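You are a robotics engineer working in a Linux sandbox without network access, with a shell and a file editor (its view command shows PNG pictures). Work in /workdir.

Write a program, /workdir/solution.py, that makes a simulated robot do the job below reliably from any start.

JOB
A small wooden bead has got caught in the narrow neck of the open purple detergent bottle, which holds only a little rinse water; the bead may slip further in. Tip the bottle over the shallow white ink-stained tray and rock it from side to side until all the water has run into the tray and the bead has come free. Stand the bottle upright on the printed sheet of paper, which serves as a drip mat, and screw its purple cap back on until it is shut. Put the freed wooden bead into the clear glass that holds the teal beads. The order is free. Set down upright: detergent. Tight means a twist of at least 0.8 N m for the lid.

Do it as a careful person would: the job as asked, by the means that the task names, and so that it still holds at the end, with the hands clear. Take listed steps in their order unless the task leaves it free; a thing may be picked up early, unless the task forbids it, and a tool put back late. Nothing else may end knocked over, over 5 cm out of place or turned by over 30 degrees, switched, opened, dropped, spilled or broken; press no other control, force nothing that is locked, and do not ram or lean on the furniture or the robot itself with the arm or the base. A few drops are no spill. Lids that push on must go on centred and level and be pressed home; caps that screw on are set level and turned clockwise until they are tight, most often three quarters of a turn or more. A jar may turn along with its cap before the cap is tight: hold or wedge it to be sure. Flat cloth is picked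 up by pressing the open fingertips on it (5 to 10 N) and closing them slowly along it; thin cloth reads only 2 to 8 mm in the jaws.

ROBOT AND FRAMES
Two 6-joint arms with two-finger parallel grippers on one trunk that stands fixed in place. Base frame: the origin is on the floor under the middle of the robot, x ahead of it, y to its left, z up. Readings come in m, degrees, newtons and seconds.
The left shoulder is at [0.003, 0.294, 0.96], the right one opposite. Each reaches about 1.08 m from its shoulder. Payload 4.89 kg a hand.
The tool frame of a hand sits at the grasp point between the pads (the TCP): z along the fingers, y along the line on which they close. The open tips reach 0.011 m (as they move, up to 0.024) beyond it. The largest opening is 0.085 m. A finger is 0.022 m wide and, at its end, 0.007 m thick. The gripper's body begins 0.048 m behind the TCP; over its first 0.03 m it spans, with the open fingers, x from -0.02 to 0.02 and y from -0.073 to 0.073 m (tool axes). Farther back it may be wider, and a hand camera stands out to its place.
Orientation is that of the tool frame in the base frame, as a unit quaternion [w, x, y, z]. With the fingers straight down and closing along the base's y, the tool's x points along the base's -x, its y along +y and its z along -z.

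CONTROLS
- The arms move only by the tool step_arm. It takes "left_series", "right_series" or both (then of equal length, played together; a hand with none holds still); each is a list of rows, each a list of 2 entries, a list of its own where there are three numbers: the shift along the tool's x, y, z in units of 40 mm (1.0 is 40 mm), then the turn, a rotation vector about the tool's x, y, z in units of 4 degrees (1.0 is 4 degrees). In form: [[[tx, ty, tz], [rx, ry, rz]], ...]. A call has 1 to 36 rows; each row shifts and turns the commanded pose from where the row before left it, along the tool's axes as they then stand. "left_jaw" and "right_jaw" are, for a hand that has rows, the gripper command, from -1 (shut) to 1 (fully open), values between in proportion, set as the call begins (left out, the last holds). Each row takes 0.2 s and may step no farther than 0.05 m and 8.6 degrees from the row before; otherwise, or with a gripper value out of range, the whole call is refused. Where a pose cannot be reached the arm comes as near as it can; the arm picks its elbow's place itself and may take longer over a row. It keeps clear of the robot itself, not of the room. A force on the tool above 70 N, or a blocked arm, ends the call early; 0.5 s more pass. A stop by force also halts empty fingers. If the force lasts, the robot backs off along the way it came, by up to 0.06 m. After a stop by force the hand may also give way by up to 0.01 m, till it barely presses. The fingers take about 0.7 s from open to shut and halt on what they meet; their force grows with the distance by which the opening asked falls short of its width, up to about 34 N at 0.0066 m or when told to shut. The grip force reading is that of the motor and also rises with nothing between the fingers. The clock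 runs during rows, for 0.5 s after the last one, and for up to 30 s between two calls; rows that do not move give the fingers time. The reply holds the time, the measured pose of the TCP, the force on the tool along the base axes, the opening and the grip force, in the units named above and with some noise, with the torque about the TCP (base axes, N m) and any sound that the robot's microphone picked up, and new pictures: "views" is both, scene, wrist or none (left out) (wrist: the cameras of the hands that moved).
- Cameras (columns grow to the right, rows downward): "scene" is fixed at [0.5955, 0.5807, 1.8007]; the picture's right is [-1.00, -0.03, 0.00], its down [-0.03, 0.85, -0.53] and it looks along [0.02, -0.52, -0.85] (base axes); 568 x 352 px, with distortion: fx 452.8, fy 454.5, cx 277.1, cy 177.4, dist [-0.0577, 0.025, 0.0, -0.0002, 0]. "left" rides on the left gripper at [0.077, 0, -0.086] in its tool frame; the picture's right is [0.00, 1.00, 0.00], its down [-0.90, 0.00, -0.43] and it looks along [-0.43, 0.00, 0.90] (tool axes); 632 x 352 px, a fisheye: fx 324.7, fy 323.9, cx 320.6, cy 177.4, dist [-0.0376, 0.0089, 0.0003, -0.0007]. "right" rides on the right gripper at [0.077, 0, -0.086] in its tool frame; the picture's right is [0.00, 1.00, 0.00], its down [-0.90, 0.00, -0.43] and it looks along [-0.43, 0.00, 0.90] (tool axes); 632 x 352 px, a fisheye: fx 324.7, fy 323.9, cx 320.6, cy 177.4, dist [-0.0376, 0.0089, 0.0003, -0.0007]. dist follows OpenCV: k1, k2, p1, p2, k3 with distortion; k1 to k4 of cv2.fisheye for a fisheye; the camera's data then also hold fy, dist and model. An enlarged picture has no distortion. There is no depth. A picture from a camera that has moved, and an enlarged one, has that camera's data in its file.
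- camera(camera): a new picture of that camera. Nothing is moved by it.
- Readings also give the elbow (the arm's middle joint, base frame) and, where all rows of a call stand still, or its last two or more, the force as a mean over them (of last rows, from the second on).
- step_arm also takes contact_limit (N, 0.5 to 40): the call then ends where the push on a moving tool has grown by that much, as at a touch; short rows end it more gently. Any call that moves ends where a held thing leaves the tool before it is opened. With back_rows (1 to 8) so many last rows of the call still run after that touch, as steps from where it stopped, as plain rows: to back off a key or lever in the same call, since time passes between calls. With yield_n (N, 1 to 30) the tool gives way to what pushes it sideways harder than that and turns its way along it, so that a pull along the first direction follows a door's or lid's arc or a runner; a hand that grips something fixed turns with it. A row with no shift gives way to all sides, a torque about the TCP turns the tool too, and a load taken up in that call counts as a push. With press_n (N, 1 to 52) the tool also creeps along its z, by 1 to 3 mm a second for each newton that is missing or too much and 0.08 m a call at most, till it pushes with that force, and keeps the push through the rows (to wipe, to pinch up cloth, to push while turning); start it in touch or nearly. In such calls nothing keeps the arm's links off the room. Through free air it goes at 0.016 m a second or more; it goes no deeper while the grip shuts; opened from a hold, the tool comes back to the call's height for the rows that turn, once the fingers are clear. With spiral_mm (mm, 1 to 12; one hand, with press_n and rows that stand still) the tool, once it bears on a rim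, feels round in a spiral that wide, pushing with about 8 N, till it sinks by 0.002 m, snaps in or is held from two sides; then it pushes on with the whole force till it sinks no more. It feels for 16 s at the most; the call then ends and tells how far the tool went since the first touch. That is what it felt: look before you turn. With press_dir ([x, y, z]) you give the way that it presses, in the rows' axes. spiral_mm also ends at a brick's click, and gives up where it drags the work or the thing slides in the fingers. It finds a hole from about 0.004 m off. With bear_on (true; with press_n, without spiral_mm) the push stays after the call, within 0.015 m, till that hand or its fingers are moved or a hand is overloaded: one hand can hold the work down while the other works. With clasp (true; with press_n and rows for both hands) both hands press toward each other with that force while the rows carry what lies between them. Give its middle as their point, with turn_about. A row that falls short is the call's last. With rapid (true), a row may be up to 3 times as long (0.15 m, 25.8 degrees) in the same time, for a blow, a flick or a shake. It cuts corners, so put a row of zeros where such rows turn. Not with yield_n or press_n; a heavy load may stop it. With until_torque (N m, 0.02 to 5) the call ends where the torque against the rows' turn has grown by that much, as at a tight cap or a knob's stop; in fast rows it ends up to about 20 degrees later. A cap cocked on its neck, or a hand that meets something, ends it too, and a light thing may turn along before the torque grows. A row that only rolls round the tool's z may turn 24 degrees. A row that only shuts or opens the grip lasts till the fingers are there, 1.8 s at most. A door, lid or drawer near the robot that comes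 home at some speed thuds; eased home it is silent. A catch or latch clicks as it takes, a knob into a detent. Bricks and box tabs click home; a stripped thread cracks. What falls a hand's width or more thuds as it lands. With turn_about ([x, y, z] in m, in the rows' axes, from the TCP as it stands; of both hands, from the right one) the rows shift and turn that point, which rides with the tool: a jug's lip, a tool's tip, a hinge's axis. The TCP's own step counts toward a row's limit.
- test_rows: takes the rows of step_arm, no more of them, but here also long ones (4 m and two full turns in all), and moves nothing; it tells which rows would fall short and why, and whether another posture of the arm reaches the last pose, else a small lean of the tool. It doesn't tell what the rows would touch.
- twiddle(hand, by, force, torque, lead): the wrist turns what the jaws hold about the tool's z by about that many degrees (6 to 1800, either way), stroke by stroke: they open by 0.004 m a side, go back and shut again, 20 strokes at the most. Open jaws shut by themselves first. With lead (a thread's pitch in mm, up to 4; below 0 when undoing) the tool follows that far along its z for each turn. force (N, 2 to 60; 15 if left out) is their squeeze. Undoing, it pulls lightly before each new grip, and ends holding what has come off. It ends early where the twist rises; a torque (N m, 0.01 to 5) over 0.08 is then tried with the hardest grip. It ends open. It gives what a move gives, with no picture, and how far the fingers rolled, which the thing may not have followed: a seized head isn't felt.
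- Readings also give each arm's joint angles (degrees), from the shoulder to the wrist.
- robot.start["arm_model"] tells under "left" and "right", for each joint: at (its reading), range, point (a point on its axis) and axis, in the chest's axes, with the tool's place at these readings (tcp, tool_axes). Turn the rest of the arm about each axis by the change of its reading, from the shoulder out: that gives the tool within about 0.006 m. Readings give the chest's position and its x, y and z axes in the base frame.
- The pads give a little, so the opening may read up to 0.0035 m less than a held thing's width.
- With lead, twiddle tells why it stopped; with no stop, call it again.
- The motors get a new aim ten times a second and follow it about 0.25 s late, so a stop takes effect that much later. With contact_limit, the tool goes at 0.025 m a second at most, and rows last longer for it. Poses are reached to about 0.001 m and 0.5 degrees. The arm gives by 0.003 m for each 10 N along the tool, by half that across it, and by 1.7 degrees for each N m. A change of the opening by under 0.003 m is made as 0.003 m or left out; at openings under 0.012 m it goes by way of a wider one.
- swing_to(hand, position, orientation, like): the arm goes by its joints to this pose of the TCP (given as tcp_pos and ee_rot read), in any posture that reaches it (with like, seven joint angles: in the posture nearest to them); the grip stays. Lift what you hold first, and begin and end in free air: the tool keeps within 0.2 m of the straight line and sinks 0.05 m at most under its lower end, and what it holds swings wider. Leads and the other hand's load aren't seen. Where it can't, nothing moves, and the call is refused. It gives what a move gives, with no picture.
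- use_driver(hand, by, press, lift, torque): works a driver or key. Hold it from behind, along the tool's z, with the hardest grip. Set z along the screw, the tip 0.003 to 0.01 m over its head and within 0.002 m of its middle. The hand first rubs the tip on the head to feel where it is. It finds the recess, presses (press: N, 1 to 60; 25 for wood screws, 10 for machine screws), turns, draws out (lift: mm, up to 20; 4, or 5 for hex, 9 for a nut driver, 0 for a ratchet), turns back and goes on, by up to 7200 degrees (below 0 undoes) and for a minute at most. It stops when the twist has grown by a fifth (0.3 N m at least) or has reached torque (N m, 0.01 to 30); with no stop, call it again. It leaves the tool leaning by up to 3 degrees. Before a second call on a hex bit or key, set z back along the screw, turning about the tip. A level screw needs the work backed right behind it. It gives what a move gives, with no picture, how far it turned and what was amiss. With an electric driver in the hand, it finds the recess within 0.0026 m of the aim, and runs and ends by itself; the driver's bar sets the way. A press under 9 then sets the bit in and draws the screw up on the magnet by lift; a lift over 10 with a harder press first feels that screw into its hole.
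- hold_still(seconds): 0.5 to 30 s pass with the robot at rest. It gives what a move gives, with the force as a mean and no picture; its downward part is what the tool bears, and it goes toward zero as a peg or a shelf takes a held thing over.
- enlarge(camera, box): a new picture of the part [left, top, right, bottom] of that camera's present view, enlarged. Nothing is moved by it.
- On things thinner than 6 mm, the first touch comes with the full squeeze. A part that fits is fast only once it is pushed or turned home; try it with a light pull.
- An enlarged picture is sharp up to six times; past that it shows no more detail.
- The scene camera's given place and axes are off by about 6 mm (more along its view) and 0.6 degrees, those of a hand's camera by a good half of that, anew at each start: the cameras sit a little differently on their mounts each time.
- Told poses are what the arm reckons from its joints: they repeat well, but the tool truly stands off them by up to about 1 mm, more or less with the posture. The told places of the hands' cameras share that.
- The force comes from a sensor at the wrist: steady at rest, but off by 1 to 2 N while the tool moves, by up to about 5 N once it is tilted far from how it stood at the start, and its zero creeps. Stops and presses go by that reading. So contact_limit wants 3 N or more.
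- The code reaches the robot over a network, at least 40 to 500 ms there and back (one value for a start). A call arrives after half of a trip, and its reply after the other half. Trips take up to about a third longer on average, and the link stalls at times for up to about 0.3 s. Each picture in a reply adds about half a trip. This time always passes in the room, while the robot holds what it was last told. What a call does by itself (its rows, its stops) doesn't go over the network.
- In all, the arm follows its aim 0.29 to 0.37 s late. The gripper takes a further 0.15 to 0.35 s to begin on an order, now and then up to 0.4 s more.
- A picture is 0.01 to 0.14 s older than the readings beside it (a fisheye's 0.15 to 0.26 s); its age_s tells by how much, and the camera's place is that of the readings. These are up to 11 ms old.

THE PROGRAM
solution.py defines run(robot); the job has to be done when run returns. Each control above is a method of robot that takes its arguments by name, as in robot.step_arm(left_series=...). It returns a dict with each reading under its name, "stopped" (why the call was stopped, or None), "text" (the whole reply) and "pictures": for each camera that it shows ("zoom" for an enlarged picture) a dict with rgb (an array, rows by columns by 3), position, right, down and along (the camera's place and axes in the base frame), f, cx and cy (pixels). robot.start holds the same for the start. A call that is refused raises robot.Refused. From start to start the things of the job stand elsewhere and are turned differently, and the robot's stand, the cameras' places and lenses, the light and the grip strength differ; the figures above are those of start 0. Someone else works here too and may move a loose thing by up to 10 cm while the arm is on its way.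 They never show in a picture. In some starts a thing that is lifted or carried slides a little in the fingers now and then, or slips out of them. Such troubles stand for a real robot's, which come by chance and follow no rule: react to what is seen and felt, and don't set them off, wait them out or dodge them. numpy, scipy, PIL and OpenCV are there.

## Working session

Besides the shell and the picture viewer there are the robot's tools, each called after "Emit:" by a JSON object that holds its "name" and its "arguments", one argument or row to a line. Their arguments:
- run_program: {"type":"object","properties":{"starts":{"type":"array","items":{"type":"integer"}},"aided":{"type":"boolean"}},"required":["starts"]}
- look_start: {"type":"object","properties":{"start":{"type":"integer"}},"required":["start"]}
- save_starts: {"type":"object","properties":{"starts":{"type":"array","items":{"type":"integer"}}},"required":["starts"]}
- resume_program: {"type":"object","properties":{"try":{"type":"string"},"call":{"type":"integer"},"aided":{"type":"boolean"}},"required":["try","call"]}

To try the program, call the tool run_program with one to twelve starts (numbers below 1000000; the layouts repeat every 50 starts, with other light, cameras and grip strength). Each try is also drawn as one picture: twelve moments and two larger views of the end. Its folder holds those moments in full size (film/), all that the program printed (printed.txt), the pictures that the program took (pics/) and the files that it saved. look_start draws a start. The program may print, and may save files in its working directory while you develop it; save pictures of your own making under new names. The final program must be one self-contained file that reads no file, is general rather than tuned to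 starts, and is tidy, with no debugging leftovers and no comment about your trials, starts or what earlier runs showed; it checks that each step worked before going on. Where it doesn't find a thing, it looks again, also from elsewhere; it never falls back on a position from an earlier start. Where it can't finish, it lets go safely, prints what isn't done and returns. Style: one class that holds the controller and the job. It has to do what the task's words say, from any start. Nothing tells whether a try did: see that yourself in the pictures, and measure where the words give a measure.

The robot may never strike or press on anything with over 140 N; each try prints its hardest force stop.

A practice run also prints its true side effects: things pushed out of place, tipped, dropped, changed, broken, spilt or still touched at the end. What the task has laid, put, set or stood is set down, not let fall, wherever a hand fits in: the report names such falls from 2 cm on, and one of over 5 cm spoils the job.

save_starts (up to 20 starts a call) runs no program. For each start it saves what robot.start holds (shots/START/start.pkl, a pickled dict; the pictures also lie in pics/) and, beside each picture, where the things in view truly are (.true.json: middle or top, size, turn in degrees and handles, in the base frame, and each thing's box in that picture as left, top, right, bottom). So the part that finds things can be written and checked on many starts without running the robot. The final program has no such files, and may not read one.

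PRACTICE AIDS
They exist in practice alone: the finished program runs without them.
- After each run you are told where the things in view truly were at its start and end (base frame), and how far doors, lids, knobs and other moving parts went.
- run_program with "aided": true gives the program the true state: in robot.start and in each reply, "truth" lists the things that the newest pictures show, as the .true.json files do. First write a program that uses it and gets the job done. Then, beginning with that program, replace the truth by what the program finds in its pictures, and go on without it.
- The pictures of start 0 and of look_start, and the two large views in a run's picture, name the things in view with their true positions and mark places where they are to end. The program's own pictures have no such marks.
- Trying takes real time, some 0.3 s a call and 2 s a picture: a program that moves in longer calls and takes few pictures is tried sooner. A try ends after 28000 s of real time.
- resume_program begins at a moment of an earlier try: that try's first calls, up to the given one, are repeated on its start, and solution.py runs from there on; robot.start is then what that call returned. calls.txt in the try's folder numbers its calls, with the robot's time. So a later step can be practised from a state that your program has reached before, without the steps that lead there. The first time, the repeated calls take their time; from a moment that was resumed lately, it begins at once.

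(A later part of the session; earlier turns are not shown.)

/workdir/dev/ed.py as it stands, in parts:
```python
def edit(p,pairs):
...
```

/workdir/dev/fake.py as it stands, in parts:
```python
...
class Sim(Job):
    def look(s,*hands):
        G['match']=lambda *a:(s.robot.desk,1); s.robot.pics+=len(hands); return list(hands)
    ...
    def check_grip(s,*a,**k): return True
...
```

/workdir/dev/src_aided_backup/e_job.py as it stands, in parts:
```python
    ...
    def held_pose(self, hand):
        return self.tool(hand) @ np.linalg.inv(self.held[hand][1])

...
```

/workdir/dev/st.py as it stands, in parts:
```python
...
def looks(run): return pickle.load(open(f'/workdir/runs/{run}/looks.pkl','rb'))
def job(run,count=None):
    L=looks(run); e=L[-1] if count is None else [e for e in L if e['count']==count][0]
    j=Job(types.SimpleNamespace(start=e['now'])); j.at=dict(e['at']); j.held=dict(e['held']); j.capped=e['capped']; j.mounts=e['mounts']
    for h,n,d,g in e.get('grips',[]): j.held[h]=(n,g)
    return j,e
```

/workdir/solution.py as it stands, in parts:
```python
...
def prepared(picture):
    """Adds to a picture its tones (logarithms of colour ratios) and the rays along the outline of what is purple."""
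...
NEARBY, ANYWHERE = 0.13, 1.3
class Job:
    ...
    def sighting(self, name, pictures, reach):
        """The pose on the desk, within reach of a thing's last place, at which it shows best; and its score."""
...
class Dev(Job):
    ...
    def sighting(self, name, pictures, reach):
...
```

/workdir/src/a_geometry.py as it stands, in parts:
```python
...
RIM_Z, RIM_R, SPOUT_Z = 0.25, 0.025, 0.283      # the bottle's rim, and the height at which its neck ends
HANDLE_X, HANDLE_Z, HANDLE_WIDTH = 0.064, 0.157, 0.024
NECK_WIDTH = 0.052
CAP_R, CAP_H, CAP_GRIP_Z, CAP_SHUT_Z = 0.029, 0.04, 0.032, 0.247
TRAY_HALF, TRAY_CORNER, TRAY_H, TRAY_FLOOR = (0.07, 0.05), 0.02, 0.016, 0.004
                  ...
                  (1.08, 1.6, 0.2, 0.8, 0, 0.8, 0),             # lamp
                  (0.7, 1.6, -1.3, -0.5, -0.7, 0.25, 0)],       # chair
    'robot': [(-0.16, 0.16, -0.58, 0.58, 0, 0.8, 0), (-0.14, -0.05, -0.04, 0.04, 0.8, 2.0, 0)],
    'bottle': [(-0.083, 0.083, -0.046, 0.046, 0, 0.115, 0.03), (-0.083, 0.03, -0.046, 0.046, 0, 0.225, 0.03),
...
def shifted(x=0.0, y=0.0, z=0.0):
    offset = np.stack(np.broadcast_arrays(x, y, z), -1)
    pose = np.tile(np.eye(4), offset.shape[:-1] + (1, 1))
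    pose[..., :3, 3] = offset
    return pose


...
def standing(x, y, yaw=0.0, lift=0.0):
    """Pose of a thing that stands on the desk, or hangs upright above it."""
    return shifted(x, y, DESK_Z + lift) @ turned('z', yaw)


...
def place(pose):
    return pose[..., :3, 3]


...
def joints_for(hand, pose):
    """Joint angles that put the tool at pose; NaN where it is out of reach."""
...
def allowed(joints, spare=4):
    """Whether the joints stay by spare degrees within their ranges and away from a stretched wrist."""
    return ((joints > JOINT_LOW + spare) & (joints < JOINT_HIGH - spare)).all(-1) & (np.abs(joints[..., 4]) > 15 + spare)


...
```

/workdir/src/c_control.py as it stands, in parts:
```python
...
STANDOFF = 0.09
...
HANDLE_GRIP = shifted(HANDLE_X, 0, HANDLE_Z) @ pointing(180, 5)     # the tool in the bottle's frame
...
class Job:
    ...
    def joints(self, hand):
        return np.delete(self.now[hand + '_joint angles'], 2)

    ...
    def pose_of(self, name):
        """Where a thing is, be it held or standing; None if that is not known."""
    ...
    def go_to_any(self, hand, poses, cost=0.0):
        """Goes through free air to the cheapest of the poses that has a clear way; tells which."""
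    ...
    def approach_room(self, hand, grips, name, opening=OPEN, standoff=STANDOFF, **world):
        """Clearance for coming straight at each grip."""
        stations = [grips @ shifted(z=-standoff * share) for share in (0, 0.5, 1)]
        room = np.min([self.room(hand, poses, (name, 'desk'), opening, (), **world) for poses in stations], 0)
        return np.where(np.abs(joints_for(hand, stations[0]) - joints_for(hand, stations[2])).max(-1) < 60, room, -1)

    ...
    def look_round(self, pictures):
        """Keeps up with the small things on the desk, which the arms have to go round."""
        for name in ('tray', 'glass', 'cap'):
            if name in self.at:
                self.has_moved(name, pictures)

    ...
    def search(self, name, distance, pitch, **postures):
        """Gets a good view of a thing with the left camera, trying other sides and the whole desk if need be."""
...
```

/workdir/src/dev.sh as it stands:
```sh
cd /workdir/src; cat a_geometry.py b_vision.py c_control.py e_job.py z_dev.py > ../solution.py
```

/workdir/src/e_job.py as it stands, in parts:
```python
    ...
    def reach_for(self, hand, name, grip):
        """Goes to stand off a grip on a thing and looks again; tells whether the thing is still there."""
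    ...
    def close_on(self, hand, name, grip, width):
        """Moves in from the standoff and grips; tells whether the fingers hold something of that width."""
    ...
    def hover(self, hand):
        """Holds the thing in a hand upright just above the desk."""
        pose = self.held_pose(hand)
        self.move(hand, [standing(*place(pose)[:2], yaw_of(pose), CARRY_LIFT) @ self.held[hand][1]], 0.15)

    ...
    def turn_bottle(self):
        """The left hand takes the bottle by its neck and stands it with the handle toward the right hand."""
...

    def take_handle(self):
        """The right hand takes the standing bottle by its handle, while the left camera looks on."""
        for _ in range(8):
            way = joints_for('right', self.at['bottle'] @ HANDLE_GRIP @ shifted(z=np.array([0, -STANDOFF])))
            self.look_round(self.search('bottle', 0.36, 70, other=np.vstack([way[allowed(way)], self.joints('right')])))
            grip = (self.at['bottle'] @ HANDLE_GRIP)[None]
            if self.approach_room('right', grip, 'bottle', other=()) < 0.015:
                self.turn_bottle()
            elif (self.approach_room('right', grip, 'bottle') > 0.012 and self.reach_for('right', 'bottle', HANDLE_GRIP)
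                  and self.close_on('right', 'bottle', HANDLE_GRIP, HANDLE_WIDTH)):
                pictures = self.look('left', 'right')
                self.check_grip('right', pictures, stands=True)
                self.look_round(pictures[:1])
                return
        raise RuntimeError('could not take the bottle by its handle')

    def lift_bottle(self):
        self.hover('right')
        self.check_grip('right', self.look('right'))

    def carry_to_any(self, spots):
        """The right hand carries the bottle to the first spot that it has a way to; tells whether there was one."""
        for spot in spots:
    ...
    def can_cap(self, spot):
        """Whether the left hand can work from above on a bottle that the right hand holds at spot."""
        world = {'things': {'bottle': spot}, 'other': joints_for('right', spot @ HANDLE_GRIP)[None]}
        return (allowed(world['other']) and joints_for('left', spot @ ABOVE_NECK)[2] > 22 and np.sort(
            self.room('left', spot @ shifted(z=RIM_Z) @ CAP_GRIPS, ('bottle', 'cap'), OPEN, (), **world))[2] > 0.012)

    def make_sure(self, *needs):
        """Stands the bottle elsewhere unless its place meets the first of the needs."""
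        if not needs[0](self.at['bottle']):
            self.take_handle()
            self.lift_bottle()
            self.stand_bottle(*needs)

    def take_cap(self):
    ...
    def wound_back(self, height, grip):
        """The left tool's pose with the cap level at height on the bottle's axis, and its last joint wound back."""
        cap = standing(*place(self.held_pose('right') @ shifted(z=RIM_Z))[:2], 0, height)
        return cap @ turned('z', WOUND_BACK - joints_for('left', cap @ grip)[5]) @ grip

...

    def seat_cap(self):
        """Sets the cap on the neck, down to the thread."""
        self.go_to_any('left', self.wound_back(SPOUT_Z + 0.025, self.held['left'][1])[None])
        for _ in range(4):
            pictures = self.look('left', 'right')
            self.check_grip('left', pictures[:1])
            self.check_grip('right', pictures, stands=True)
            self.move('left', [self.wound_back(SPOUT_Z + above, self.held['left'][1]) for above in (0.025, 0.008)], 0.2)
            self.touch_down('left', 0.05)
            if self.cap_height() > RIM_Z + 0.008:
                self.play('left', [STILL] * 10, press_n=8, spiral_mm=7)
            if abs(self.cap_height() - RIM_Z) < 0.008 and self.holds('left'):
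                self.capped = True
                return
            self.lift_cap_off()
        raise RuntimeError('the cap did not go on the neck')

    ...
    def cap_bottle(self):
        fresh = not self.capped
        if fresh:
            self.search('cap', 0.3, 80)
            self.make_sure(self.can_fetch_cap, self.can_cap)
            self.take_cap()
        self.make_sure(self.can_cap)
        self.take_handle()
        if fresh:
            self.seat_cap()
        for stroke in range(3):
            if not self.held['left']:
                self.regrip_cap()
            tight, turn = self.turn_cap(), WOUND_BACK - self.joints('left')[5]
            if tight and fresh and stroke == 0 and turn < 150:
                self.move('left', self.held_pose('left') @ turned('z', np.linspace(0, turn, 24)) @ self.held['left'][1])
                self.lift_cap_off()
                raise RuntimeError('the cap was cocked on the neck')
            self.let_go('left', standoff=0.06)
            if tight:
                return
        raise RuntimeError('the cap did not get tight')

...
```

```bash
cd /workdir; cat src/z_dev.py; ls dev runs | head -150; cat dev/fake.py
```

```text
# ---- development only: logs estimates against the truth (aided runs) and keeps pictures
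class Dev(Job):
    NAMES = {'laundry detergent': 'bottle', 'mixing tray': 'tray', 'paper sheet': 'paper', 'wooden bead': 'bead',
             'bead jar': 'glass', 'lid': 'cap'}
    count = 0

    def __init__(self, robot):
        super().__init__(robot)
        self.true, self.seen, self.log, self.lines, self.trace = {}, {}, [], [], []

    def say(self, *a):
        self.lines.append(' '.join(map(str, (f'[{self.count} {self.now["t"]:.0f}s]', *a))))

    def call(self, control, **arguments):
        import inspect
        self.count += 1
        reply = super().call(control, **arguments)
        where = '/'.join(f.function for f in inspect.stack(0)[1:9][::-1] if f.function not in ('run', 'call', 'play', 'follow', 'move') and hasattr(Job, f.function))
        self.trace.append({'count': self.count, 'where': where, 'args': {k: v for k, v in arguments.items() if 'series' not in k}, 'now': {k: v for k, v in reply.items() if k != 'pictures'}})
        extra = [l[:130] for l in reply.get('text', '').split('\n') if l and not l.startswith(('left_', 'right_', 'chest', 't:', 'taken', 'left joints', 'right joints', 'stops so far', 'the left tool went', 'the right tool went')) and 'of its own' not in l and 'grew by the' not in l and 'as much as was asked' not in l]
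        if extra:
            self.say('TEXT', where[-40:], extra)
        for thing in reply.get('truth') or []:
            name = self.NAMES.get(thing['name'])
            if name:
                self.true[name] = thing
            if name in (None, 'bead') and not (name and self.held['left'] and self.held['left'][0] == 'bead'):
                continue
            hand = ([k for k, h in self.held.items() if h and h[0] == name] + [None])[0]
            p = place(np.linalg.inv(self.tool(hand)) @ shifted(*thing['centre'])) if hand else np.array(thing['centre'])
            old = self.seen.get(name)
            if not old or old[0] != hand or np.linalg.norm(p - old[1]) > 0.005:
                if old and old[0] == hand and not (name == 'cap' and self.capped) and abs(self.now['left_moment'][2]) < 0.3:
                    self.say('MOVED', name, hand, ((p - old[1]) * 1000).round(), 'tilt', thing.get('tilt'), where[-40:])
                self.seen[name] = (hand, p)
        return reply

    def look(self, *hands):
        pictures = super().look(*hands)
        self.log.append({'count': self.count, 'true': dict(self.true), 'at': dict(self.at), 'held': dict(self.held), 'capped': self.capped, 'mounts': dict(self.mounts),
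                         'shots': {h: {k: p[k] for k in ('rgb', 'position', 'right', 'down', 'along', 'f', 'fy', 'cx', 'cy', 'dist', 'model')} for h, p in zip(hands, pictures)},
                         'now': {k: v for k, v in self.now.items() if k not in ('pictures', 'truth')}})
        return pictures

    def error(self, name, pose):
        if name not in self.true or pose is None:
            return None
        middle = place(pose @ shifted(z={'bottle': 0.1415, 'cap': 0.02}.get(name, 0)))
        d = (middle - self.true[name]['centre']) * 1000
        if name in ('tray', 'glass', 'paper'):
            d[2] = 0
        return d

    def sighting(self, name, pictures, reach):
        pose, score = super().sighting(name, pictures, reach)
        d = self.error(name, pose)
        off = None if d is None else np.linalg.norm(d)
        turn = wrapped(yaw_of(pose) - self.true[name]['yaw']) if name == 'bottle' and d is not None else 0
        self.log[-1].setdefault('sightings', []).append((name, reach, score, d, turn, pose))
        if reach > 0.001 and score > SEARCHES[name][2] and off is not None and (off > {'paper': 15, 'bead': 5}.get(name, 9) or abs(turn) > 6):
            self.say('OFF', name, d.round(), round(turn), round(score, 2))
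        return pose, score

    def locate(self, name, pictures, reach=NEARBY):
        found = super().locate(name, pictures, reach)
        if not found:
            self.say('MISS', name, round(self.log[-1]['sightings'][-1][2], 2))
        return found

    def has_moved(self, name, pictures):
        old = self.at[name]
        moved = super().has_moved(name, pictures)
        if moved:
            self.say('has_moved', name, ((place(self.at[name]) - place(old)) * 1000).round())
        return moved

    def check_grip(self, hand, pictures, stands=False):
        seen = super().check_grip(hand, pictures, stands)
        name = self.held[hand][0]
        d = self.error(name, self.held_pose(hand))
        self.log[-1].setdefault('grips', []).append((hand, name, d, self.held[hand][1]))
        if not seen or (d is not None and np.linalg.norm(d) > 7):
            self.say('GRIP', hand, name, '' if seen else 'kept', None if d is None else d.round())
        return seen

    def turn_cap(self):
        done = super().turn_cap()
        self.say('tight', done, round(self.joints('left')[5]), self.now['left_moment'][2], round(self.cap_height(), 4), 'spirals', sum('spiral_mm' in t['args'] for t in self.trace))
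        return done

    def roll_bead_inward(self):
        self.say('roll bead', place(np.linalg.inv(self.at['tray']) @ self.at['bead']).round(3))
        super().roll_bead_inward()

    def clear_hands(self):
        self.say('clear_hands')
        super().clear_hands()

    def run(self):
        import pickle
        try:
            super().run()
        except Exception as error:
            import traceback
            print('CRASH', repr(error)[:80])
            self.say(traceback.format_exc())
        finally:
            pickle.dump(self.log, open('looks.pkl', 'wb'))
            pickle.dump(self.trace, open('trace.pkl', 'wb'))
            open('dev.txt', 'w').write('\n'.join(self.lines) + '\n')


def run(robot):
    Dev(robot).run()
dev:
aided_full.py
cache.pkl
cache.py
common.py
data.py
dbg.py
e1.py
e10.py
e11.py
e2.py
e3.py
e4.py
e5.py
e6.py
e7.py
e8.py
e9.py
ed.py
ev1.py
ev10.py
ev11.py
ev12.py
ev13.py
ev14.py
ev15.py
ev16.py
ev2.py
ev3.py
ev4.py
ev5.py
ev6.py
ev7.py
ev8.py
ev9.py
fake.py
fitmodel.py
fitmodel2.py
furn.py
g1.py
g2.py
g3.py
g4.py
grips.pkl
lib.py
lk.py
model.pkl
ov.py
p1.py
p2.py
p3.py
p4.py
p5.py
paper.pkl
prof.py
rep.sh
s1.py
src_aided_backup
st.py
t1.py
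t2.py
t3.py
tr.py
tri.py
v1.py
v2.py
v3.py
v4.py
v5.py
v6.py
v7.py
v8.py
v9.py
vis.py
x1.py

runs:
003_start5
004_start5
005_start5
006_start5
007_start5
008_start5
009_start5
010_start5
011_start5
012_start0
013_start5
014_start15
015_start0
016_start0
017_start0
018_start18
018_start21
018_start3
018_start7
019_start1
019_start10
019_start11
019_start12
019_start13
019_start14
019_start15
019_start2
019_start4
019_start6
019_start8
019_start9
020_start16
020_start17
020_start19
020_start20
020_start22
020_start23
020_start24
020_start25
020_start26
020_start27
020_start28
020_start29
021_start30
021_start31
021_start32
021_start33
021_start34
021_start35
021_start36
021_start37
021_start38
021_start39
021_start50
021_start55
022_start11
022_start14
022_start16
022_start17
022_start19
022_start20
022_start21
022_start22
022_start23
022_start27
022_start39
022_start7
023_start0
023_start1
023_start11
023_start12
023_start13
023_start14
"""kinematic stand-in robot to test planning"""
import sys,io,contextlib,time,traceback,numpy as np
from common import load,truth,shift
src=''.join(open('/workdir/src/'+f).read() for f in ('a_geometry.py','b_vision.py','c_control.py','e_job.py'))
G={}; exec(compile(src,'sol','exec'),G); globals().update({k:v for k,v in G.items() if not k.startswith('__')})
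class Fake:
    class Refused(Exception): pass
    def __init__(s,n,rng=None):
        st=load(n); s.T={}; s.q={}; s.w={'left':.085,'right':.085}; s.t=0; s.hold={}; s.tw=0; s.calls=0; s.pics=0
        for h in s.w:
            T=shifted(*st[h+'_tcp_pos']); T[:3,:3]=Rotation.from_quat(np.roll(st[h+'_ee_rot'],-1)).as_matrix(); s.T[h]=T; s.q[h]=np.delete(st[h+'_joint angles'],2)
        t=truth(n); s.paper=t['paper sheet']
        s.P={k:standing(*t[m]['centre'][:2],t[m]['yaw']) for k,m in (('bottle','laundry detergent'),('tray','mixing tray'),('glass','bead jar'))}
        s.P['cap']=standing(*(shift(n)[:2]+(0.686,-0.021)))
        if rng is not None:
            s.P['bottle']=s.P['bottle']@turned('z',rng.uniform(0,360)); s.P['tray']=s.P['tray']@turned('z',rng.uniform(0,360))
        s.P['bead']=s.P['tray']@shifted(0.01,0.01,0.013)
        c=np.array(s.paper['own_corners']); e=max((c[1]-c[0],c[3]-c[0]),key=np.linalg.norm); s.P['paper']=standing(*s.paper['centre'][:2],np.degrees(np.arctan2(e[1],e[0])))
        s.desk=shifted(*shift(n))@standing(0.382*.7071,0.418*.7071,-45)
        s.start=s.reply()
    def reply(s,stopped=None):
        o={'t':s.t,'stopped':stopped,'right_mean force':[0,0,0]}
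        for h in s.w:
            o[h+'_tcp_pos']=place(s.T[h]).tolist(); o[h+'_ee_rot']=np.roll(Rotation.from_matrix(s.T[h][:3,:3]).as_quat(),1).tolist()
            o[h+'_joint angles']=np.insert(s.q[h],2,0).tolist(); o[h+'_grip_width']=s.w[h]; o[h+'_force']=[0,0,0]; o[h+'_moment']=[0,0,max(0,(s.tw-265)*.06)]
        return o
    def camera(s,camera): s.pics+=1; return s.reply()
    def hold_still(s,seconds): s.t+=seconds; return s.reply()
    def swing_to(s,hand,position,orientation,like):
        s.q[hand]=np.delete(like,2); assert allowed(s.q[hand]),(hand,s.q[hand]); s.T[hand]=link_frames(hand,s.q[hand])[3]; return s.reply()
    def step_arm(s,**a):
        h='left' if 'left_series' in a else 'right'; rows=a[h+'_series']; assert 1<=len(rows)<=36; s.calls+=1; s.t+=.7+.2*len(rows)
        if h+'_jaw' in a:
            s.w[h]=(a[h+'_jaw']+1)/2*.085; s.hold.pop(h,None)
            if s.w[h]==0:
                for k,l,w in (('cap',(0,0,.032),.058),('bottle',(.064,0,.157),.024),('bottle',(0,0,.258),.052),('bead',(0,0,.018),.019)):
                    if np.linalg.norm(place(s.P[k]@shifted(*l))-place(s.T[h]))<.012: s.hold[h]=(k,np.linalg.inv(s.T[h])@s.P[k]); s.w[h]=w; break
        for t,r in rows:
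            assert np.linalg.norm(t)*.04<=.05 and (np.linalg.norm(r)*4<=8.6 or not any(r[:2]+t)),(t,r)
            D=shifted(*np.multiply(t,.04)); D[:3,:3]=Rotation.from_rotvec(np.multiply(r,4),degrees=True).as_matrix(); s.T[h]=s.T[h]@D
            s.q[h]=joints_for(h,s.T[h]); assert np.isfinite(s.q[h]).all() and abs(s.q[h][5])<175,('reach',h,s.q[h])
            k=s.hold.get(h,[None])[0]
            if k: s.P[k]=s.T[h]@s.hold[h][1]
            if k=='cap' and np.linalg.norm(t)<.02 and place(s.P[k])[2]<.995 and place(s.P[k])[2]>.9:
                s.tw+=r[2]*4
                if 'until_torque' in a and s.tw>268: return s.reply('torque')
            if 'contact_limit' in a and len(rows)>1 and rows[0]==rows[-1]:
                z=place(s.P[k])[2] if k else place(s.T[h])[2]
                if z<{'bottle':.7401,'cap':.9901,'bead':.794,None:.7666}[k]: return s.reply('touch')
        return s.reply()
class Sim(Job):
    def look(s,*hands):
        G['match']=lambda *a:(s.robot.desk,1); s.robot.pics+=len(hands); return list(hands)
    def sighting(s,name,pictures,reach):
        P=s.robot.P[name]
        return (shifted(*place(P)) if name=='bead' else standing(*place(P)[:2],yaw_of(P) if name not in('cap','glass') else 0)),1
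    def check_grip(s,*a,**k): return True
if __name__=='__main__':
    rand=len(sys.argv)>3
    for n in range(int(sys.argv[1]),int(sys.argv[2])):
        f=Fake(n%40,np.random.default_rng(n) if rand else None); t0=time.time(); buf=io.StringIO(); log=[]
        j=Sim(f)
        for name in ('plan_turn','plan_pour'):
            def wrap(fn,name=name):
                def g(*a,**k):
                    r=fn(*a,**k); log.append('turn %d->%d %.2f'%(yaw_of(j.at['bottle']),yaw_of(r[1]),np.linalg.norm(place(r[1])-place(j.at['bottle']))) if name=='plan_turn' else 'pour %d %d %d '%r[0][1:4]+str(np.interp((103,135,160),ROLLS,j.spout_heights(r[0])).round(3))); return r
                return g
            setattr(j,name,wrap(getattr(j,name)))
        try:
            with contextlib.redirect_stdout(buf): j.run()
            res='ok' if not buf.getvalue() else buf.getvalue()
        except Exception as e:
            res='FAIL '+repr(e)+' '+'/'.join(f.name for f in traceback.extract_tb(e.__traceback__)[2:])
        print(n,res,'cpu %.1f simt %d calls %d pics %d'%(time.time()-t0,f.t,f.calls,f.pics),log,flush=True)
```

```bash
cd /workdir/dev; cat ed.py rep.sh tr.py lk.py ov.py st.py
```

```text
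def edit(p,pairs):
    p='/workdir/src/'+p; s=open(p).read()
    for a,b in pairs:
        if isinstance(a,tuple):
            assert s.count(a[0])==1,(s.count(a[0]),a[0])
            i=s.index(a[0]); j=s.index(a[1],i+1); s=s[:i]+b+s[j:]
        else:
            assert s.count(a)==1,(s.count(a),a); s=s.replace(a,b)
    open(p,'w').write(s)
#!/bin/sh
# sh rep.sh 023 [lines]
for r in /workdir/runs/$1_*; do echo "== $(basename $r) $(tail -1 $r/calls.txt | cut -d' ' -f1-2)"; grep -v "clear_hands$" $r/dev.txt | grep -v "out of reach" | head -${2:-8} | cut -c1-150; done
import pickle,sys,numpy as np
np.set_printoptions(suppress=True,precision=2,linewidth=200)
def trace(run): return pickle.load(open(f'/workdir/runs/{run}/trace.pkl','rb'))
if __name__=='__main__':
    run,a,b,h=sys.argv[1],int(sys.argv[2]),int(sys.argv[3]),sys.argv[4]
    for t in trace(run):
        n=t['now']
        if a<=t['count']<=b and not t['where'].endswith('look'):
            b_=[x for x in n.get('truth') or [] if x['name']==(sys.argv[5] if len(sys.argv)>5 else 'laundry detergent')]
            print(t['count'],'%.0f'%n['t'],t['where'][-24:],np.round(n[h+'_tcp_pos'],3).tolist(),'F',np.array(n[h+'_force']),'M',np.array(n[h+'_moment']),'w',n[h+'_grip_width'],n[h+'_gripper_force'],(b_[0]['centre'],b_[0].get('tilt')) if b_ else '')
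from vis import *
import sys
def looks(run): return pickle.load(open(glob.glob(f'/workdir/runs/{run}/looks.pkl')[0],'rb'))
def brief(run,a=0,b=999):
    for e in looks(run):
        if a<=e['count']<=b:
            print(e['count'],'%.0f'%e['now']['t'],''.join(h[0] for h in e['shots']),[(n,r,round(float(s),2),None if d is None else d.round().tolist(),None if P is None else round(float(yaw_of(P)))) for n,r,s,d,t,P in e.get('sightings',[])],[(h,n,None if d is None else d.round().tolist()) for h,n,d,g in e.get('grips',[])])
def pics(run,counts,cols=2,scale=1):
    ims=[]
    for e in looks(run):
        if e['count'] in counts:
            for h,p in e['shots'].items():
                im=p['rgb'].copy(); cv2.putText(im,f"{run} {e['count']} {h}",(5,18),0,.6,(255,255,0),1); ims.append(cv2.resize(im,None,fx=scale,fy=scale,interpolation=cv2.INTER_AREA))
    sheet(ims,cols,'/workdir/view/a.png')
if __name__=='__main__': brief(sys.argv[1],*map(int,sys.argv[2:]))
from lk import *
def overlay(p,name,pose,col=(255,255,0)):
    q=prepared(p); im=p['rgb'].copy(); h,w=im.shape[:2]
    r,c=np.mgrid[0:h:2,0:w:2]; rays=rays_through(q,r.ravel(),c.ravel())
    ahead=rays@(place(pose@shifted(z=HEIGHTS[name]/2))-q['position'])>0
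    m=np.concatenate([depth(name,passing(name,pose,np.broadcast_to(q['position'],x.shape),x)[0])<0 for x in np.array_split(rays,20)])&ahead
    m=cv2.resize(m.reshape(r.shape).astype(np.uint8),(w,h),interpolation=cv2.INTER_NEAREST)
    cs,_=cv2.findContours(m,cv2.RETR_LIST,cv2.CHAIN_APPROX_NONE); cv2.drawContours(im,cs,-1,col,1); return im
def entry(run,c): return [e for e in looks(run) if e['count']==c][0]
"""rebuild a Job from a logged look"""
import pickle,glob,numpy as np,types
src=''.join(open('/workdir/src/'+f).read() for f in ('a_geometry.py','b_vision.py','c_control.py','e_job.py'))
G={}; exec(compile(src,'sol','exec'),G); globals().update({k:v for k,v in G.items() if not k.startswith('__')})
np.set_printoptions(suppress=True,precision=3,linewidth=190)
def looks(run): return pickle.load(open(f'/workdir/runs/{run}/looks.pkl','rb'))
def job(run,count=None):
    L=looks(run); e=L[-1] if count is None else [e for e in L if e['count']==count][0]
    j=Job(types.SimpleNamespace(start=e['now'])); j.at=dict(e['at']); j.held=dict(e['held']); j.capped=e['capped']; j.mounts=e['mounts']
    for h,n,d,g in e.get('grips',[]): j.held[h]=(n,g)
    return j,e
```

```bash
cd /workdir/runs; grep -h "MOVED" 023_*/dev.txt | grep -v " None " | head -60; for r in 021 022 023; do for d in ${r}_*; do n=$(grep -c "MOVED.*\(left\|right\) " $d/dev.txt 2>/dev/null); echo -n "$d:$n "; done; echo; done
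```

```text
[38 93s] MOVED bottle right [-13.  -0.  -4.] tilt 12 empty_bottle/pour
[71 170s] MOVED bottle right [-18.   3. -10.] tilt 0 empty_bottle/lift_bottle/hover
[76 185s] MOVED bottle right [-3. -3. -4.] tilt 1 empty_bottle/pour
[79 192s] MOVED bottle right [-1. -6. -2.] tilt 69 empty_bottle/pour/tip
[34 84s] MOVED bottle right [-17.   0. -10.] tilt 3 empty_bottle/lift_bottle/hover
[45 112s] MOVED bottle right [-3. -4. -2.] tilt 89 empty_bottle/pour/tip
[49 125s] MOVED bottle right [-0.  8. -3.] tilt 109 empty_bottle/pour
[67 175s] MOVED bottle right [ 4. -3.  2.] tilt 0 _bottle/stand_bottle/set_down/touch_down
[60 155s] MOVED bottle right [-1.  5. -1.] tilt 164 empty_bottle/pour
[63 170s] MOVED bottle right [ 1. -5. -0.] tilt 1 empty_bottle/pour/tip
[60 166s] MOVED bottle right [ 5. -2.  0.] tilt 159 empty_bottle/pour
[62 174s] MOVED bottle right [-43. -51.  47.] tilt 90 empty_bottle/pour/tip
[57 147s] MOVED bottle right [ 4. -7.  0.] tilt 111 empty_bottle/pour
[69 181s] MOVED bottle right [-1. -5. -1.] tilt 84 empty_bottle/pour/tip
[70 186s] MOVED bottle right [-6.  1. -1.] tilt 2 empty_bottle/pour/tip
[45 127s] MOVED bottle right [-2. -6. -2.] tilt 90 empty_bottle/pour/tip
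[61 179s] MOVED bottle right [  3.  -9. -20.] tilt 83 empty_bottle/pour/tip
[46 121s] MOVED bottle right [10. 10.  0.] tilt 85 empty_bottle/pour/tip
[49 131s] MOVED bottle right [10.  9. -2.] tilt 103 empty_bottle/pour/tip
[88 232s] MOVED bottle right [11.  8.  1.] tilt 85 empty_bottle/pour/tip
[91 241s] MOVED bottle right [11. 14. -4.] tilt 103 empty_bottle/pour/tip
[95 257s] MOVED bottle right [-6.  3. -1.] tilt 4 empty_bottle/pour/tip
[119 319s] MOVED bottle right [-16.  -1.  -9.] tilt 1 empty_bottle/lift_bottle/hover
[124 329s] MOVED bottle right [-13.   1. -10.] tilt 9 empty_bottle/pour
[130 341s] MOVED bottle right [9. 7. 3.] tilt 85 empty_bottle/pour/tip
[133 350s] MOVED bottle right [ 14.  40. -18.] tilt 103 empty_bottle/pour/tip
[137 366s] MOVED bottle right [-12. -15.   7.] tilt 12 empty_bottle/pour/tip
[172 451s] MOVED bottle right [11.  9. -0.] tilt 85 empty_bottle/pour/tip
[175 461s] MOVED bottle right [10. 10. -3.] tilt 104 empty_bottle/pour/tip
[179 476s] MOVED bottle right [-8.  6. -2.] tilt 3 empty_bottle/pour/tip
[63 173s] MOVED bottle right [3. 6. 0.] tilt 84 empty_bottle/pour/tip
021_start30: 021_start31: 021_start32: 021_start33: 021_start34: 021_start35: 021_start36: 021_start37: 021_start38: 021_start39: 021_start50: 021_start55: 
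022_start11: 022_start14: 022_start16: 022_start17: 022_start19: 022_start20: 022_start21: 022_start22: 022_start23: 022_start27: 022_start39: 022_start7: 
023_start0:0 023_start1:4 023_start11:0 023_start12:4 023_start13:2 023_start14:0 023_start16:2 023_start19:3 023_start21:2 023_start27:13 023_start39:1 023_start7:0 
```

```bash
cd /workdir/dev; cat > /tmp/e.py <<'EOF'
from ed import edit
edit('a_geometry.py',[
("""                  (0.7, 1.6, -1.3, -0.5, -0.7, 0.25, 0)],       # chair
""","""                  (0.7, 1.6, -1.3, -0.5, -0.7, 0.25, 0),        # chair
                  (-1.4, -0.05, 0.165, 0.8, -0.1, 0.03, 0),     # side table
                  (-1.2, -0.52, 0.22, 0.58, 0, 0.36, 0),        # sewing machine
                  (-1.4, 1.6, 0.78, 0.9, 0, 1.5, 0)],           # wall
"""),
("HANDLE_X, HANDLE_Z, HANDLE_WIDTH = 0.064,","HANDLE_X, HANDLE_Z, HANDLE_WIDTH = 0.057,"),
("0.029, 0.04, 0.032, 0.247","0.029, 0.04, 0.026, 0.247"),
])
edit('e_job.py',[
(("    def take_handle(self):","    def lift_bottle(self):"),'''    def grip_handle(self):
        """The right hand takes the bottle by its handle where it was last seen; tells whether that worked."""
        if (self.approach_room('right', (self.at['bottle'] @ HANDLE_GRIP)[None], 'bottle') < 0.012
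                or not self.reach_for('right', 'bottle', HANDLE_GRIP)
                or not self.close_on('right', 'bottle', HANDLE_GRIP, HANDLE_WIDTH)):
            return False
        pictures = self.look('left', 'right')
        self.check_grip('right', pictures, stands=True)
        self.look_round(pictures[:1])
        return True

    def take_handle(self):
        """Finds the bottle, turns its handle into reach if need be, and takes it while the left camera looks on."""
        for _ in range(8):
            way = joints_for('right', self.at['bottle'] @ HANDLE_GRIP @ shifted(z=np.array([0, -STANDOFF])))
            self.look_round(self.search('bottle', 0.36, 70, other=np.vstack([way[allowed(way)], self.joints('right')])))
            if self.approach_room('right', (self.at['bottle'] @ HANDLE_GRIP)[None], 'bottle', other=()) < 0.015:
                self.turn_bottle()
            elif self.grip_handle():
                return
        raise RuntimeError('could not take the bottle by its handle')

'''),
("""        self.hover('right')
        self.check_grip('right', self.look('right'))

    def carry_to_any""","""        self.hover('right')
        self.check_grip('right', self.look('right'))
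        self.hover('right')

    def carry_to_any"""),
("standing(*place(self.held_pose('right') @ shifted(z=RIM_Z))[:2], 0, height)","standing(*place(self.pose_of('bottle') @ shifted(z=RIM_Z))[:2], 0, height)"),
("""        self.go_to_any('left', self.wound_back(SPOUT_Z + 0.025, self.held['left'][1])[None])
        for _ in range(4):
""","""        for _ in range(4):
"""),
("""            self.take_cap()
        self.make_sure(self.can_cap)
        self.take_handle()
        if fresh:
            self.seat_cap()
""","""            self.make_sure(self.can_cap)
            self.take_cap()
            self.bring_cap()
            self.seat_cap()
        else:
            self.make_sure(self.can_cap)
            self.take_handle()
"""),
("""    def seat_cap(self):""",'''    def bring_cap(self):
        """The left hand brings the cap over the neck, and the right one takes the handle."""
        if self.can_cap(self.at['bottle']):
            self.go_to_any('left', self.wound_back(SPOUT_Z + 0.025, self.held['left'][1])[None])
            if self.grip_handle():
                return
        self.make_sure(self.can_cap)
        self.take_handle()
        self.go_to_any('left', self.wound_back(SPOUT_Z + 0.025, self.held['left'][1])[None])

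    def seat_cap(self):'''),
("""            self.make_sure(self.can_fetch_cap, self.can_cap)
            self.make_sure(self.can_cap)
""","""            self.make_sure(self.can_fetch_cap, self.can_cap)
"""),
])
EOF
python3 /tmp/e.py; (python3 fake.py 0 20 > /tmp/f1.txt &) ; python3 fake.py 20 40 > /tmp/f2.txt; sleep 20; cat /tmp/f1.txt /tmp/f2.txt | cut -c1-190
```

```text
0 ok cpu 4.9 simt 329 calls 97 pics 50 ['turn 33->-165 0.26', 'pour 60 -1 12 [0.059 0.051 0.043]']
1 ok cpu 5.8 simt 297 calls 94 pics 50 ['turn 161->-149 0.01', 'pour 10 1 3 [0.061 0.052 0.043]']
2 ok cpu 4.0 simt 329 calls 98 pics 50 ['turn -42->-165 0.03', 'pour 70 -1 12 [0.059 0.051 0.043]']
3 ok cpu 3.7 simt 334 calls 98 pics 50 ['turn -26->-135 0.01', 'pour 70 -1 40 [0.074 0.053 0.043]']
4 ok cpu 5.2 simt 310 calls 96 pics 50 ['turn 152->-165 0.03', 'pour 40 -1 12 [0.059 0.051 0.043]']
5 ok cpu 3.0 simt 284 calls 83 pics 48 ['pour 50 -1 12 [0.059 0.051 0.043]']
6 ok cpu 3.8 simt 305 calls 95 pics 50 ['turn 143->-165 0.06', 'pour 60 -1 12 [0.059 0.051 0.043]']
7 ok cpu 3.7 simt 304 calls 94 pics 50 ['turn 45->180 0.06', 'pour 70 -1 12 [0.127 0.058 0.043]']
8 ok cpu 3.1 simt 282 calls 82 pics 48 ['pour 60 -1 12 [0.069 0.051 0.043]']
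9 ok cpu 4.9 simt 308 calls 95 pics 50 ['turn 172->-165 0.02', 'pour 10 1 12 [0.059 0.051 0.043]']
10 ok cpu 5.0 simt 323 calls 96 pics 50 ['turn -108->-135 0.06', 'pour 20 1 12 [0.077 0.051 0.043]']
11 ok cpu 4.6 simt 327 calls 98 pics 50 ['turn 121->-165 0.03', 'pour 10 1 12 [0.059 0.051 0.043]']
12 ok cpu 3.0 simt 303 calls 94 pics 50 ['turn 74->-165 0.01', 'pour 70 -1 25 [0.101 0.053 0.043]']
13 ok cpu 2.8 simt 339 calls 100 pics 50 ['turn 33->-135 0.36', 'pour 0 1 12 [0.06  0.051 0.043]']
14 ok cpu 3.1 simt 296 calls 94 pics 50 ['turn 153->-165 0.00', 'pour 40 1 12 [0.059 0.051 0.043]']
15 ok cpu 3.2 simt 326 calls 98 pics 50 ['turn 49->180 0.02', 'pour 30 1 12 [0.059 0.051 0.043]']
16 ok cpu 2.8 simt 318 calls 99 pics 50 ['turn 110->-165 0.08', 'pour 20 1 25 [0.063 0.053 0.043]']
17 ok cpu 2.3 simt 287 calls 83 pics 48 ['pour 20 1 3 [0.059 0.052 0.043]']
18 ok cpu 2.6 simt 278 calls 84 pics 48 ['pour 20 1 3 [0.08  0.052 0.043]']
19 ok cpu 3.4 simt 324 calls 97 pics 50 ['turn 26->-90 0.51', 'pour 30 1 12 [0.059 0.051 0.043]']
20 ok cpu 5.1 simt 320 calls 96 pics 50 ['turn 87->-165 0.08', 'pour 70 -1 12 [0.059 0.051 0.043]']
21 ok cpu 4.4 simt 326 calls 97 pics 50 ['turn -97->-165 0.04', 'pour 0 1 12 [0.059 0.055 0.081]']
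22 ok cpu 5.2 simt 285 calls 84 pics 48 ['pour 70 -1 12 [0.059 0.051 0.043]']
23 ok cpu 3.7 simt 291 calls 93 pics 50 ['turn 49->-165 0.34', 'pour 20 1 12 [0.059 0.051 0.043]']
24 ok cpu 5.3 simt 318 calls 98 pics 50 ['turn -58->-149 0.09', 'pour 0 1 12 [0.06  0.051 0.043]']
25 ok cpu 3.4 simt 329 calls 98 pics 50 ['turn 26->-165 0.22', 'pour 90 -1 12 [0.059 0.051 0.043]']
26 ok cpu 3.7 simt 317 calls 97 pics 50 ['turn -14->-149 0.01', 'pour 20 1 12 [0.059 0.051 0.047]']
27 ok cpu 3.8 simt 311 calls 95 pics 50 ['turn -72->-149 0.06', 'pour 60 -1 25 [0.077 0.076 0.079]']
28 ok cpu 3.6 simt 276 calls 82 pics 48 ['pour 80 -1 12 [0.059 0.051 0.043]']
29 ok cpu 3.0 simt 322 calls 96 pics 50 ['turn -55->-149 0.10', 'pour 60 -1 12 [0.083 0.051 0.043]']
30 ok cpu 3.6 simt 307 calls 96 pics 50 ['turn 149->-165 0.02', 'pour 80 -1 40 [0.074 0.053 0.043]']
31 ok cpu 3.9 simt 326 calls 98 pics 50 ['turn -92->-149 0.05', 'pour 10 1 3 [0.063 0.052 0.043]']
32 ok cpu 3.6 simt 316 calls 97 pics 50 ['turn -90->-135 0.08', 'pour 60 -1 12 [0.059 0.051 0.043]']
33 ok cpu 2.9 simt 322 calls 97 pics 50 ['turn 17->-120 0.27', 'pour 50 -1 12 [0.059 0.051 0.043]']
34 ok cpu 2.7 simt 269 calls 82 pics 48 ['pour 40 -1 3 [0.061 0.052 0.043]']
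35 ok cpu 3.0 simt 297 calls 93 pics 50 ['turn -58->-135 0.03', 'pour 20 1 12 [0.059 0.058 0.063]']
36 ok cpu 2.8 simt 287 calls 84 pics 48 ['pour 60 -1 12 [0.059 0.051 0.043]']
37 ok cpu 2.7 simt 322 calls 97 pics 50 ['turn 23->-120 0.15', 'pour 80 -1 25 [0.101 0.054 0.043]']
38 ok cpu 2.9 simt 307 calls 96 pics 50 ['turn 158->-165 0.02', 'pour 0 1 3 [0.085 0.052 0.043]']
39 ok cpu 3.5 simt 331 calls 98 pics 50 ['turn 26->-149 0.30', 'pour 10 1 3 [0.059 0.053 0.083]']Traceback (most recent call last):
  File "/tmp/e.py", line 1, in <module>
    from ed import edit
ModuleNotFoundError: No module named 'ed'
```

```bash
cd /workdir/dev; PYTHONPATH=. python3 /tmp/e.py && cat > fk.sh <<'EOF'
#!/bin/sh
# all 40 layouts through the stand-in; prints only trouble and a short summary
cd /workdir/dev; python3 fake.py ${1:-0} $((${1:-0}+20)) $2 > /tmp/f1.txt & python3 fake.py $((${1:-0}+20)) $((${1:-0}+40)) $2 > /tmp/f2.txt; wait
cat /tmp/f1.txt /tmp/f2.txt | grep -v "^[0-9]* ok" | cut -c1-200; cat /tmp/f1.txt /tmp/f2.txt | grep -c "^[0-9]* ok"
cat /tmp/f1.txt /tmp/f2.txt | awk '/ ok /{s+=$6;n++} END{print "mean sim time",s/n}'
EOF
sh fk.sh; cat /tmp/f1.txt /tmp/f2.txt | grep -o "^[0-9]* \|pour.*" | paste - - | awk '{gsub(/[\[\]\x27]/,""); if ($6>0.08||$7>0.06||$8>0.06) print}'
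```

```text
40
mean sim time 306.65
7 	pour 70 -1 12 0.129 0.057 0.043
12 	pour 70 -1 25 0.104 0.056 0.043
21 	pour 10 1 3 0.066 0.074 0.088
27 	pour 60 -1 25 0.078 0.078 0.08 
29 	pour 60 -1 12 0.082 0.051 0.043
37 	pour 80 -1 25 0.104 0.054 0.043
38 	pour 0 1 3 0.085 0.052 0.043
39 	pour 10 1 3 0.059 0.053 0.083
```

```bash
cd /workdir/dev; cat > smoke.py <<'EOF'
"""runs every kind of sighting on real pictures, so that a typo shows before a long try"""
from st import *
import sys
run=sys.argv[1] if len(sys.argv)>1 else '023_start0'
L=looks(run); done=set()
for e in L:
    todo=[n for n,*_ in e.get('sightings',[]) if n not in done]; gr=[h for h,n,*_ in e.get('grips',[]) if (h,n) not in done]
    if not todo and not gr: continue
    j,_=job(run,e['count']); P=[prepared(p) for p in e['shots'].values()]
    j.at.setdefault('desk',L[1]['at']['desk'])
    for n in todo: done.add(n); print(n,j.sighting(n,P,NEARBY if n in j.at else ANYWHERE)[1].__round__(2),end='; ')
    for h in gr: done.add((h,j.held[h][0])); print(h,j.check_grip(h,P),end='; ')
j,e=job(run,L[0]['count']); j.at['desk']=L[1]['at']['desk']; print('paper',j.sighting('paper',[prepared(p) for p in e['shots'].values()],ANYWHERE)[1])
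EOF
python3 smoke.py; sh ../src/dev.sh; python3 -c "import ast;ast.parse(open('/workdir/solution.py').read())"; python3 -m pyflakes /workdir/solution.py 2>&1 | head
```

```text
bottle 0.73; cap 0.83; tray 0.55; glass 0.67; right True; bead 0.91; left True; paper 0.6292279
python3.13: No module named pyflakes
```

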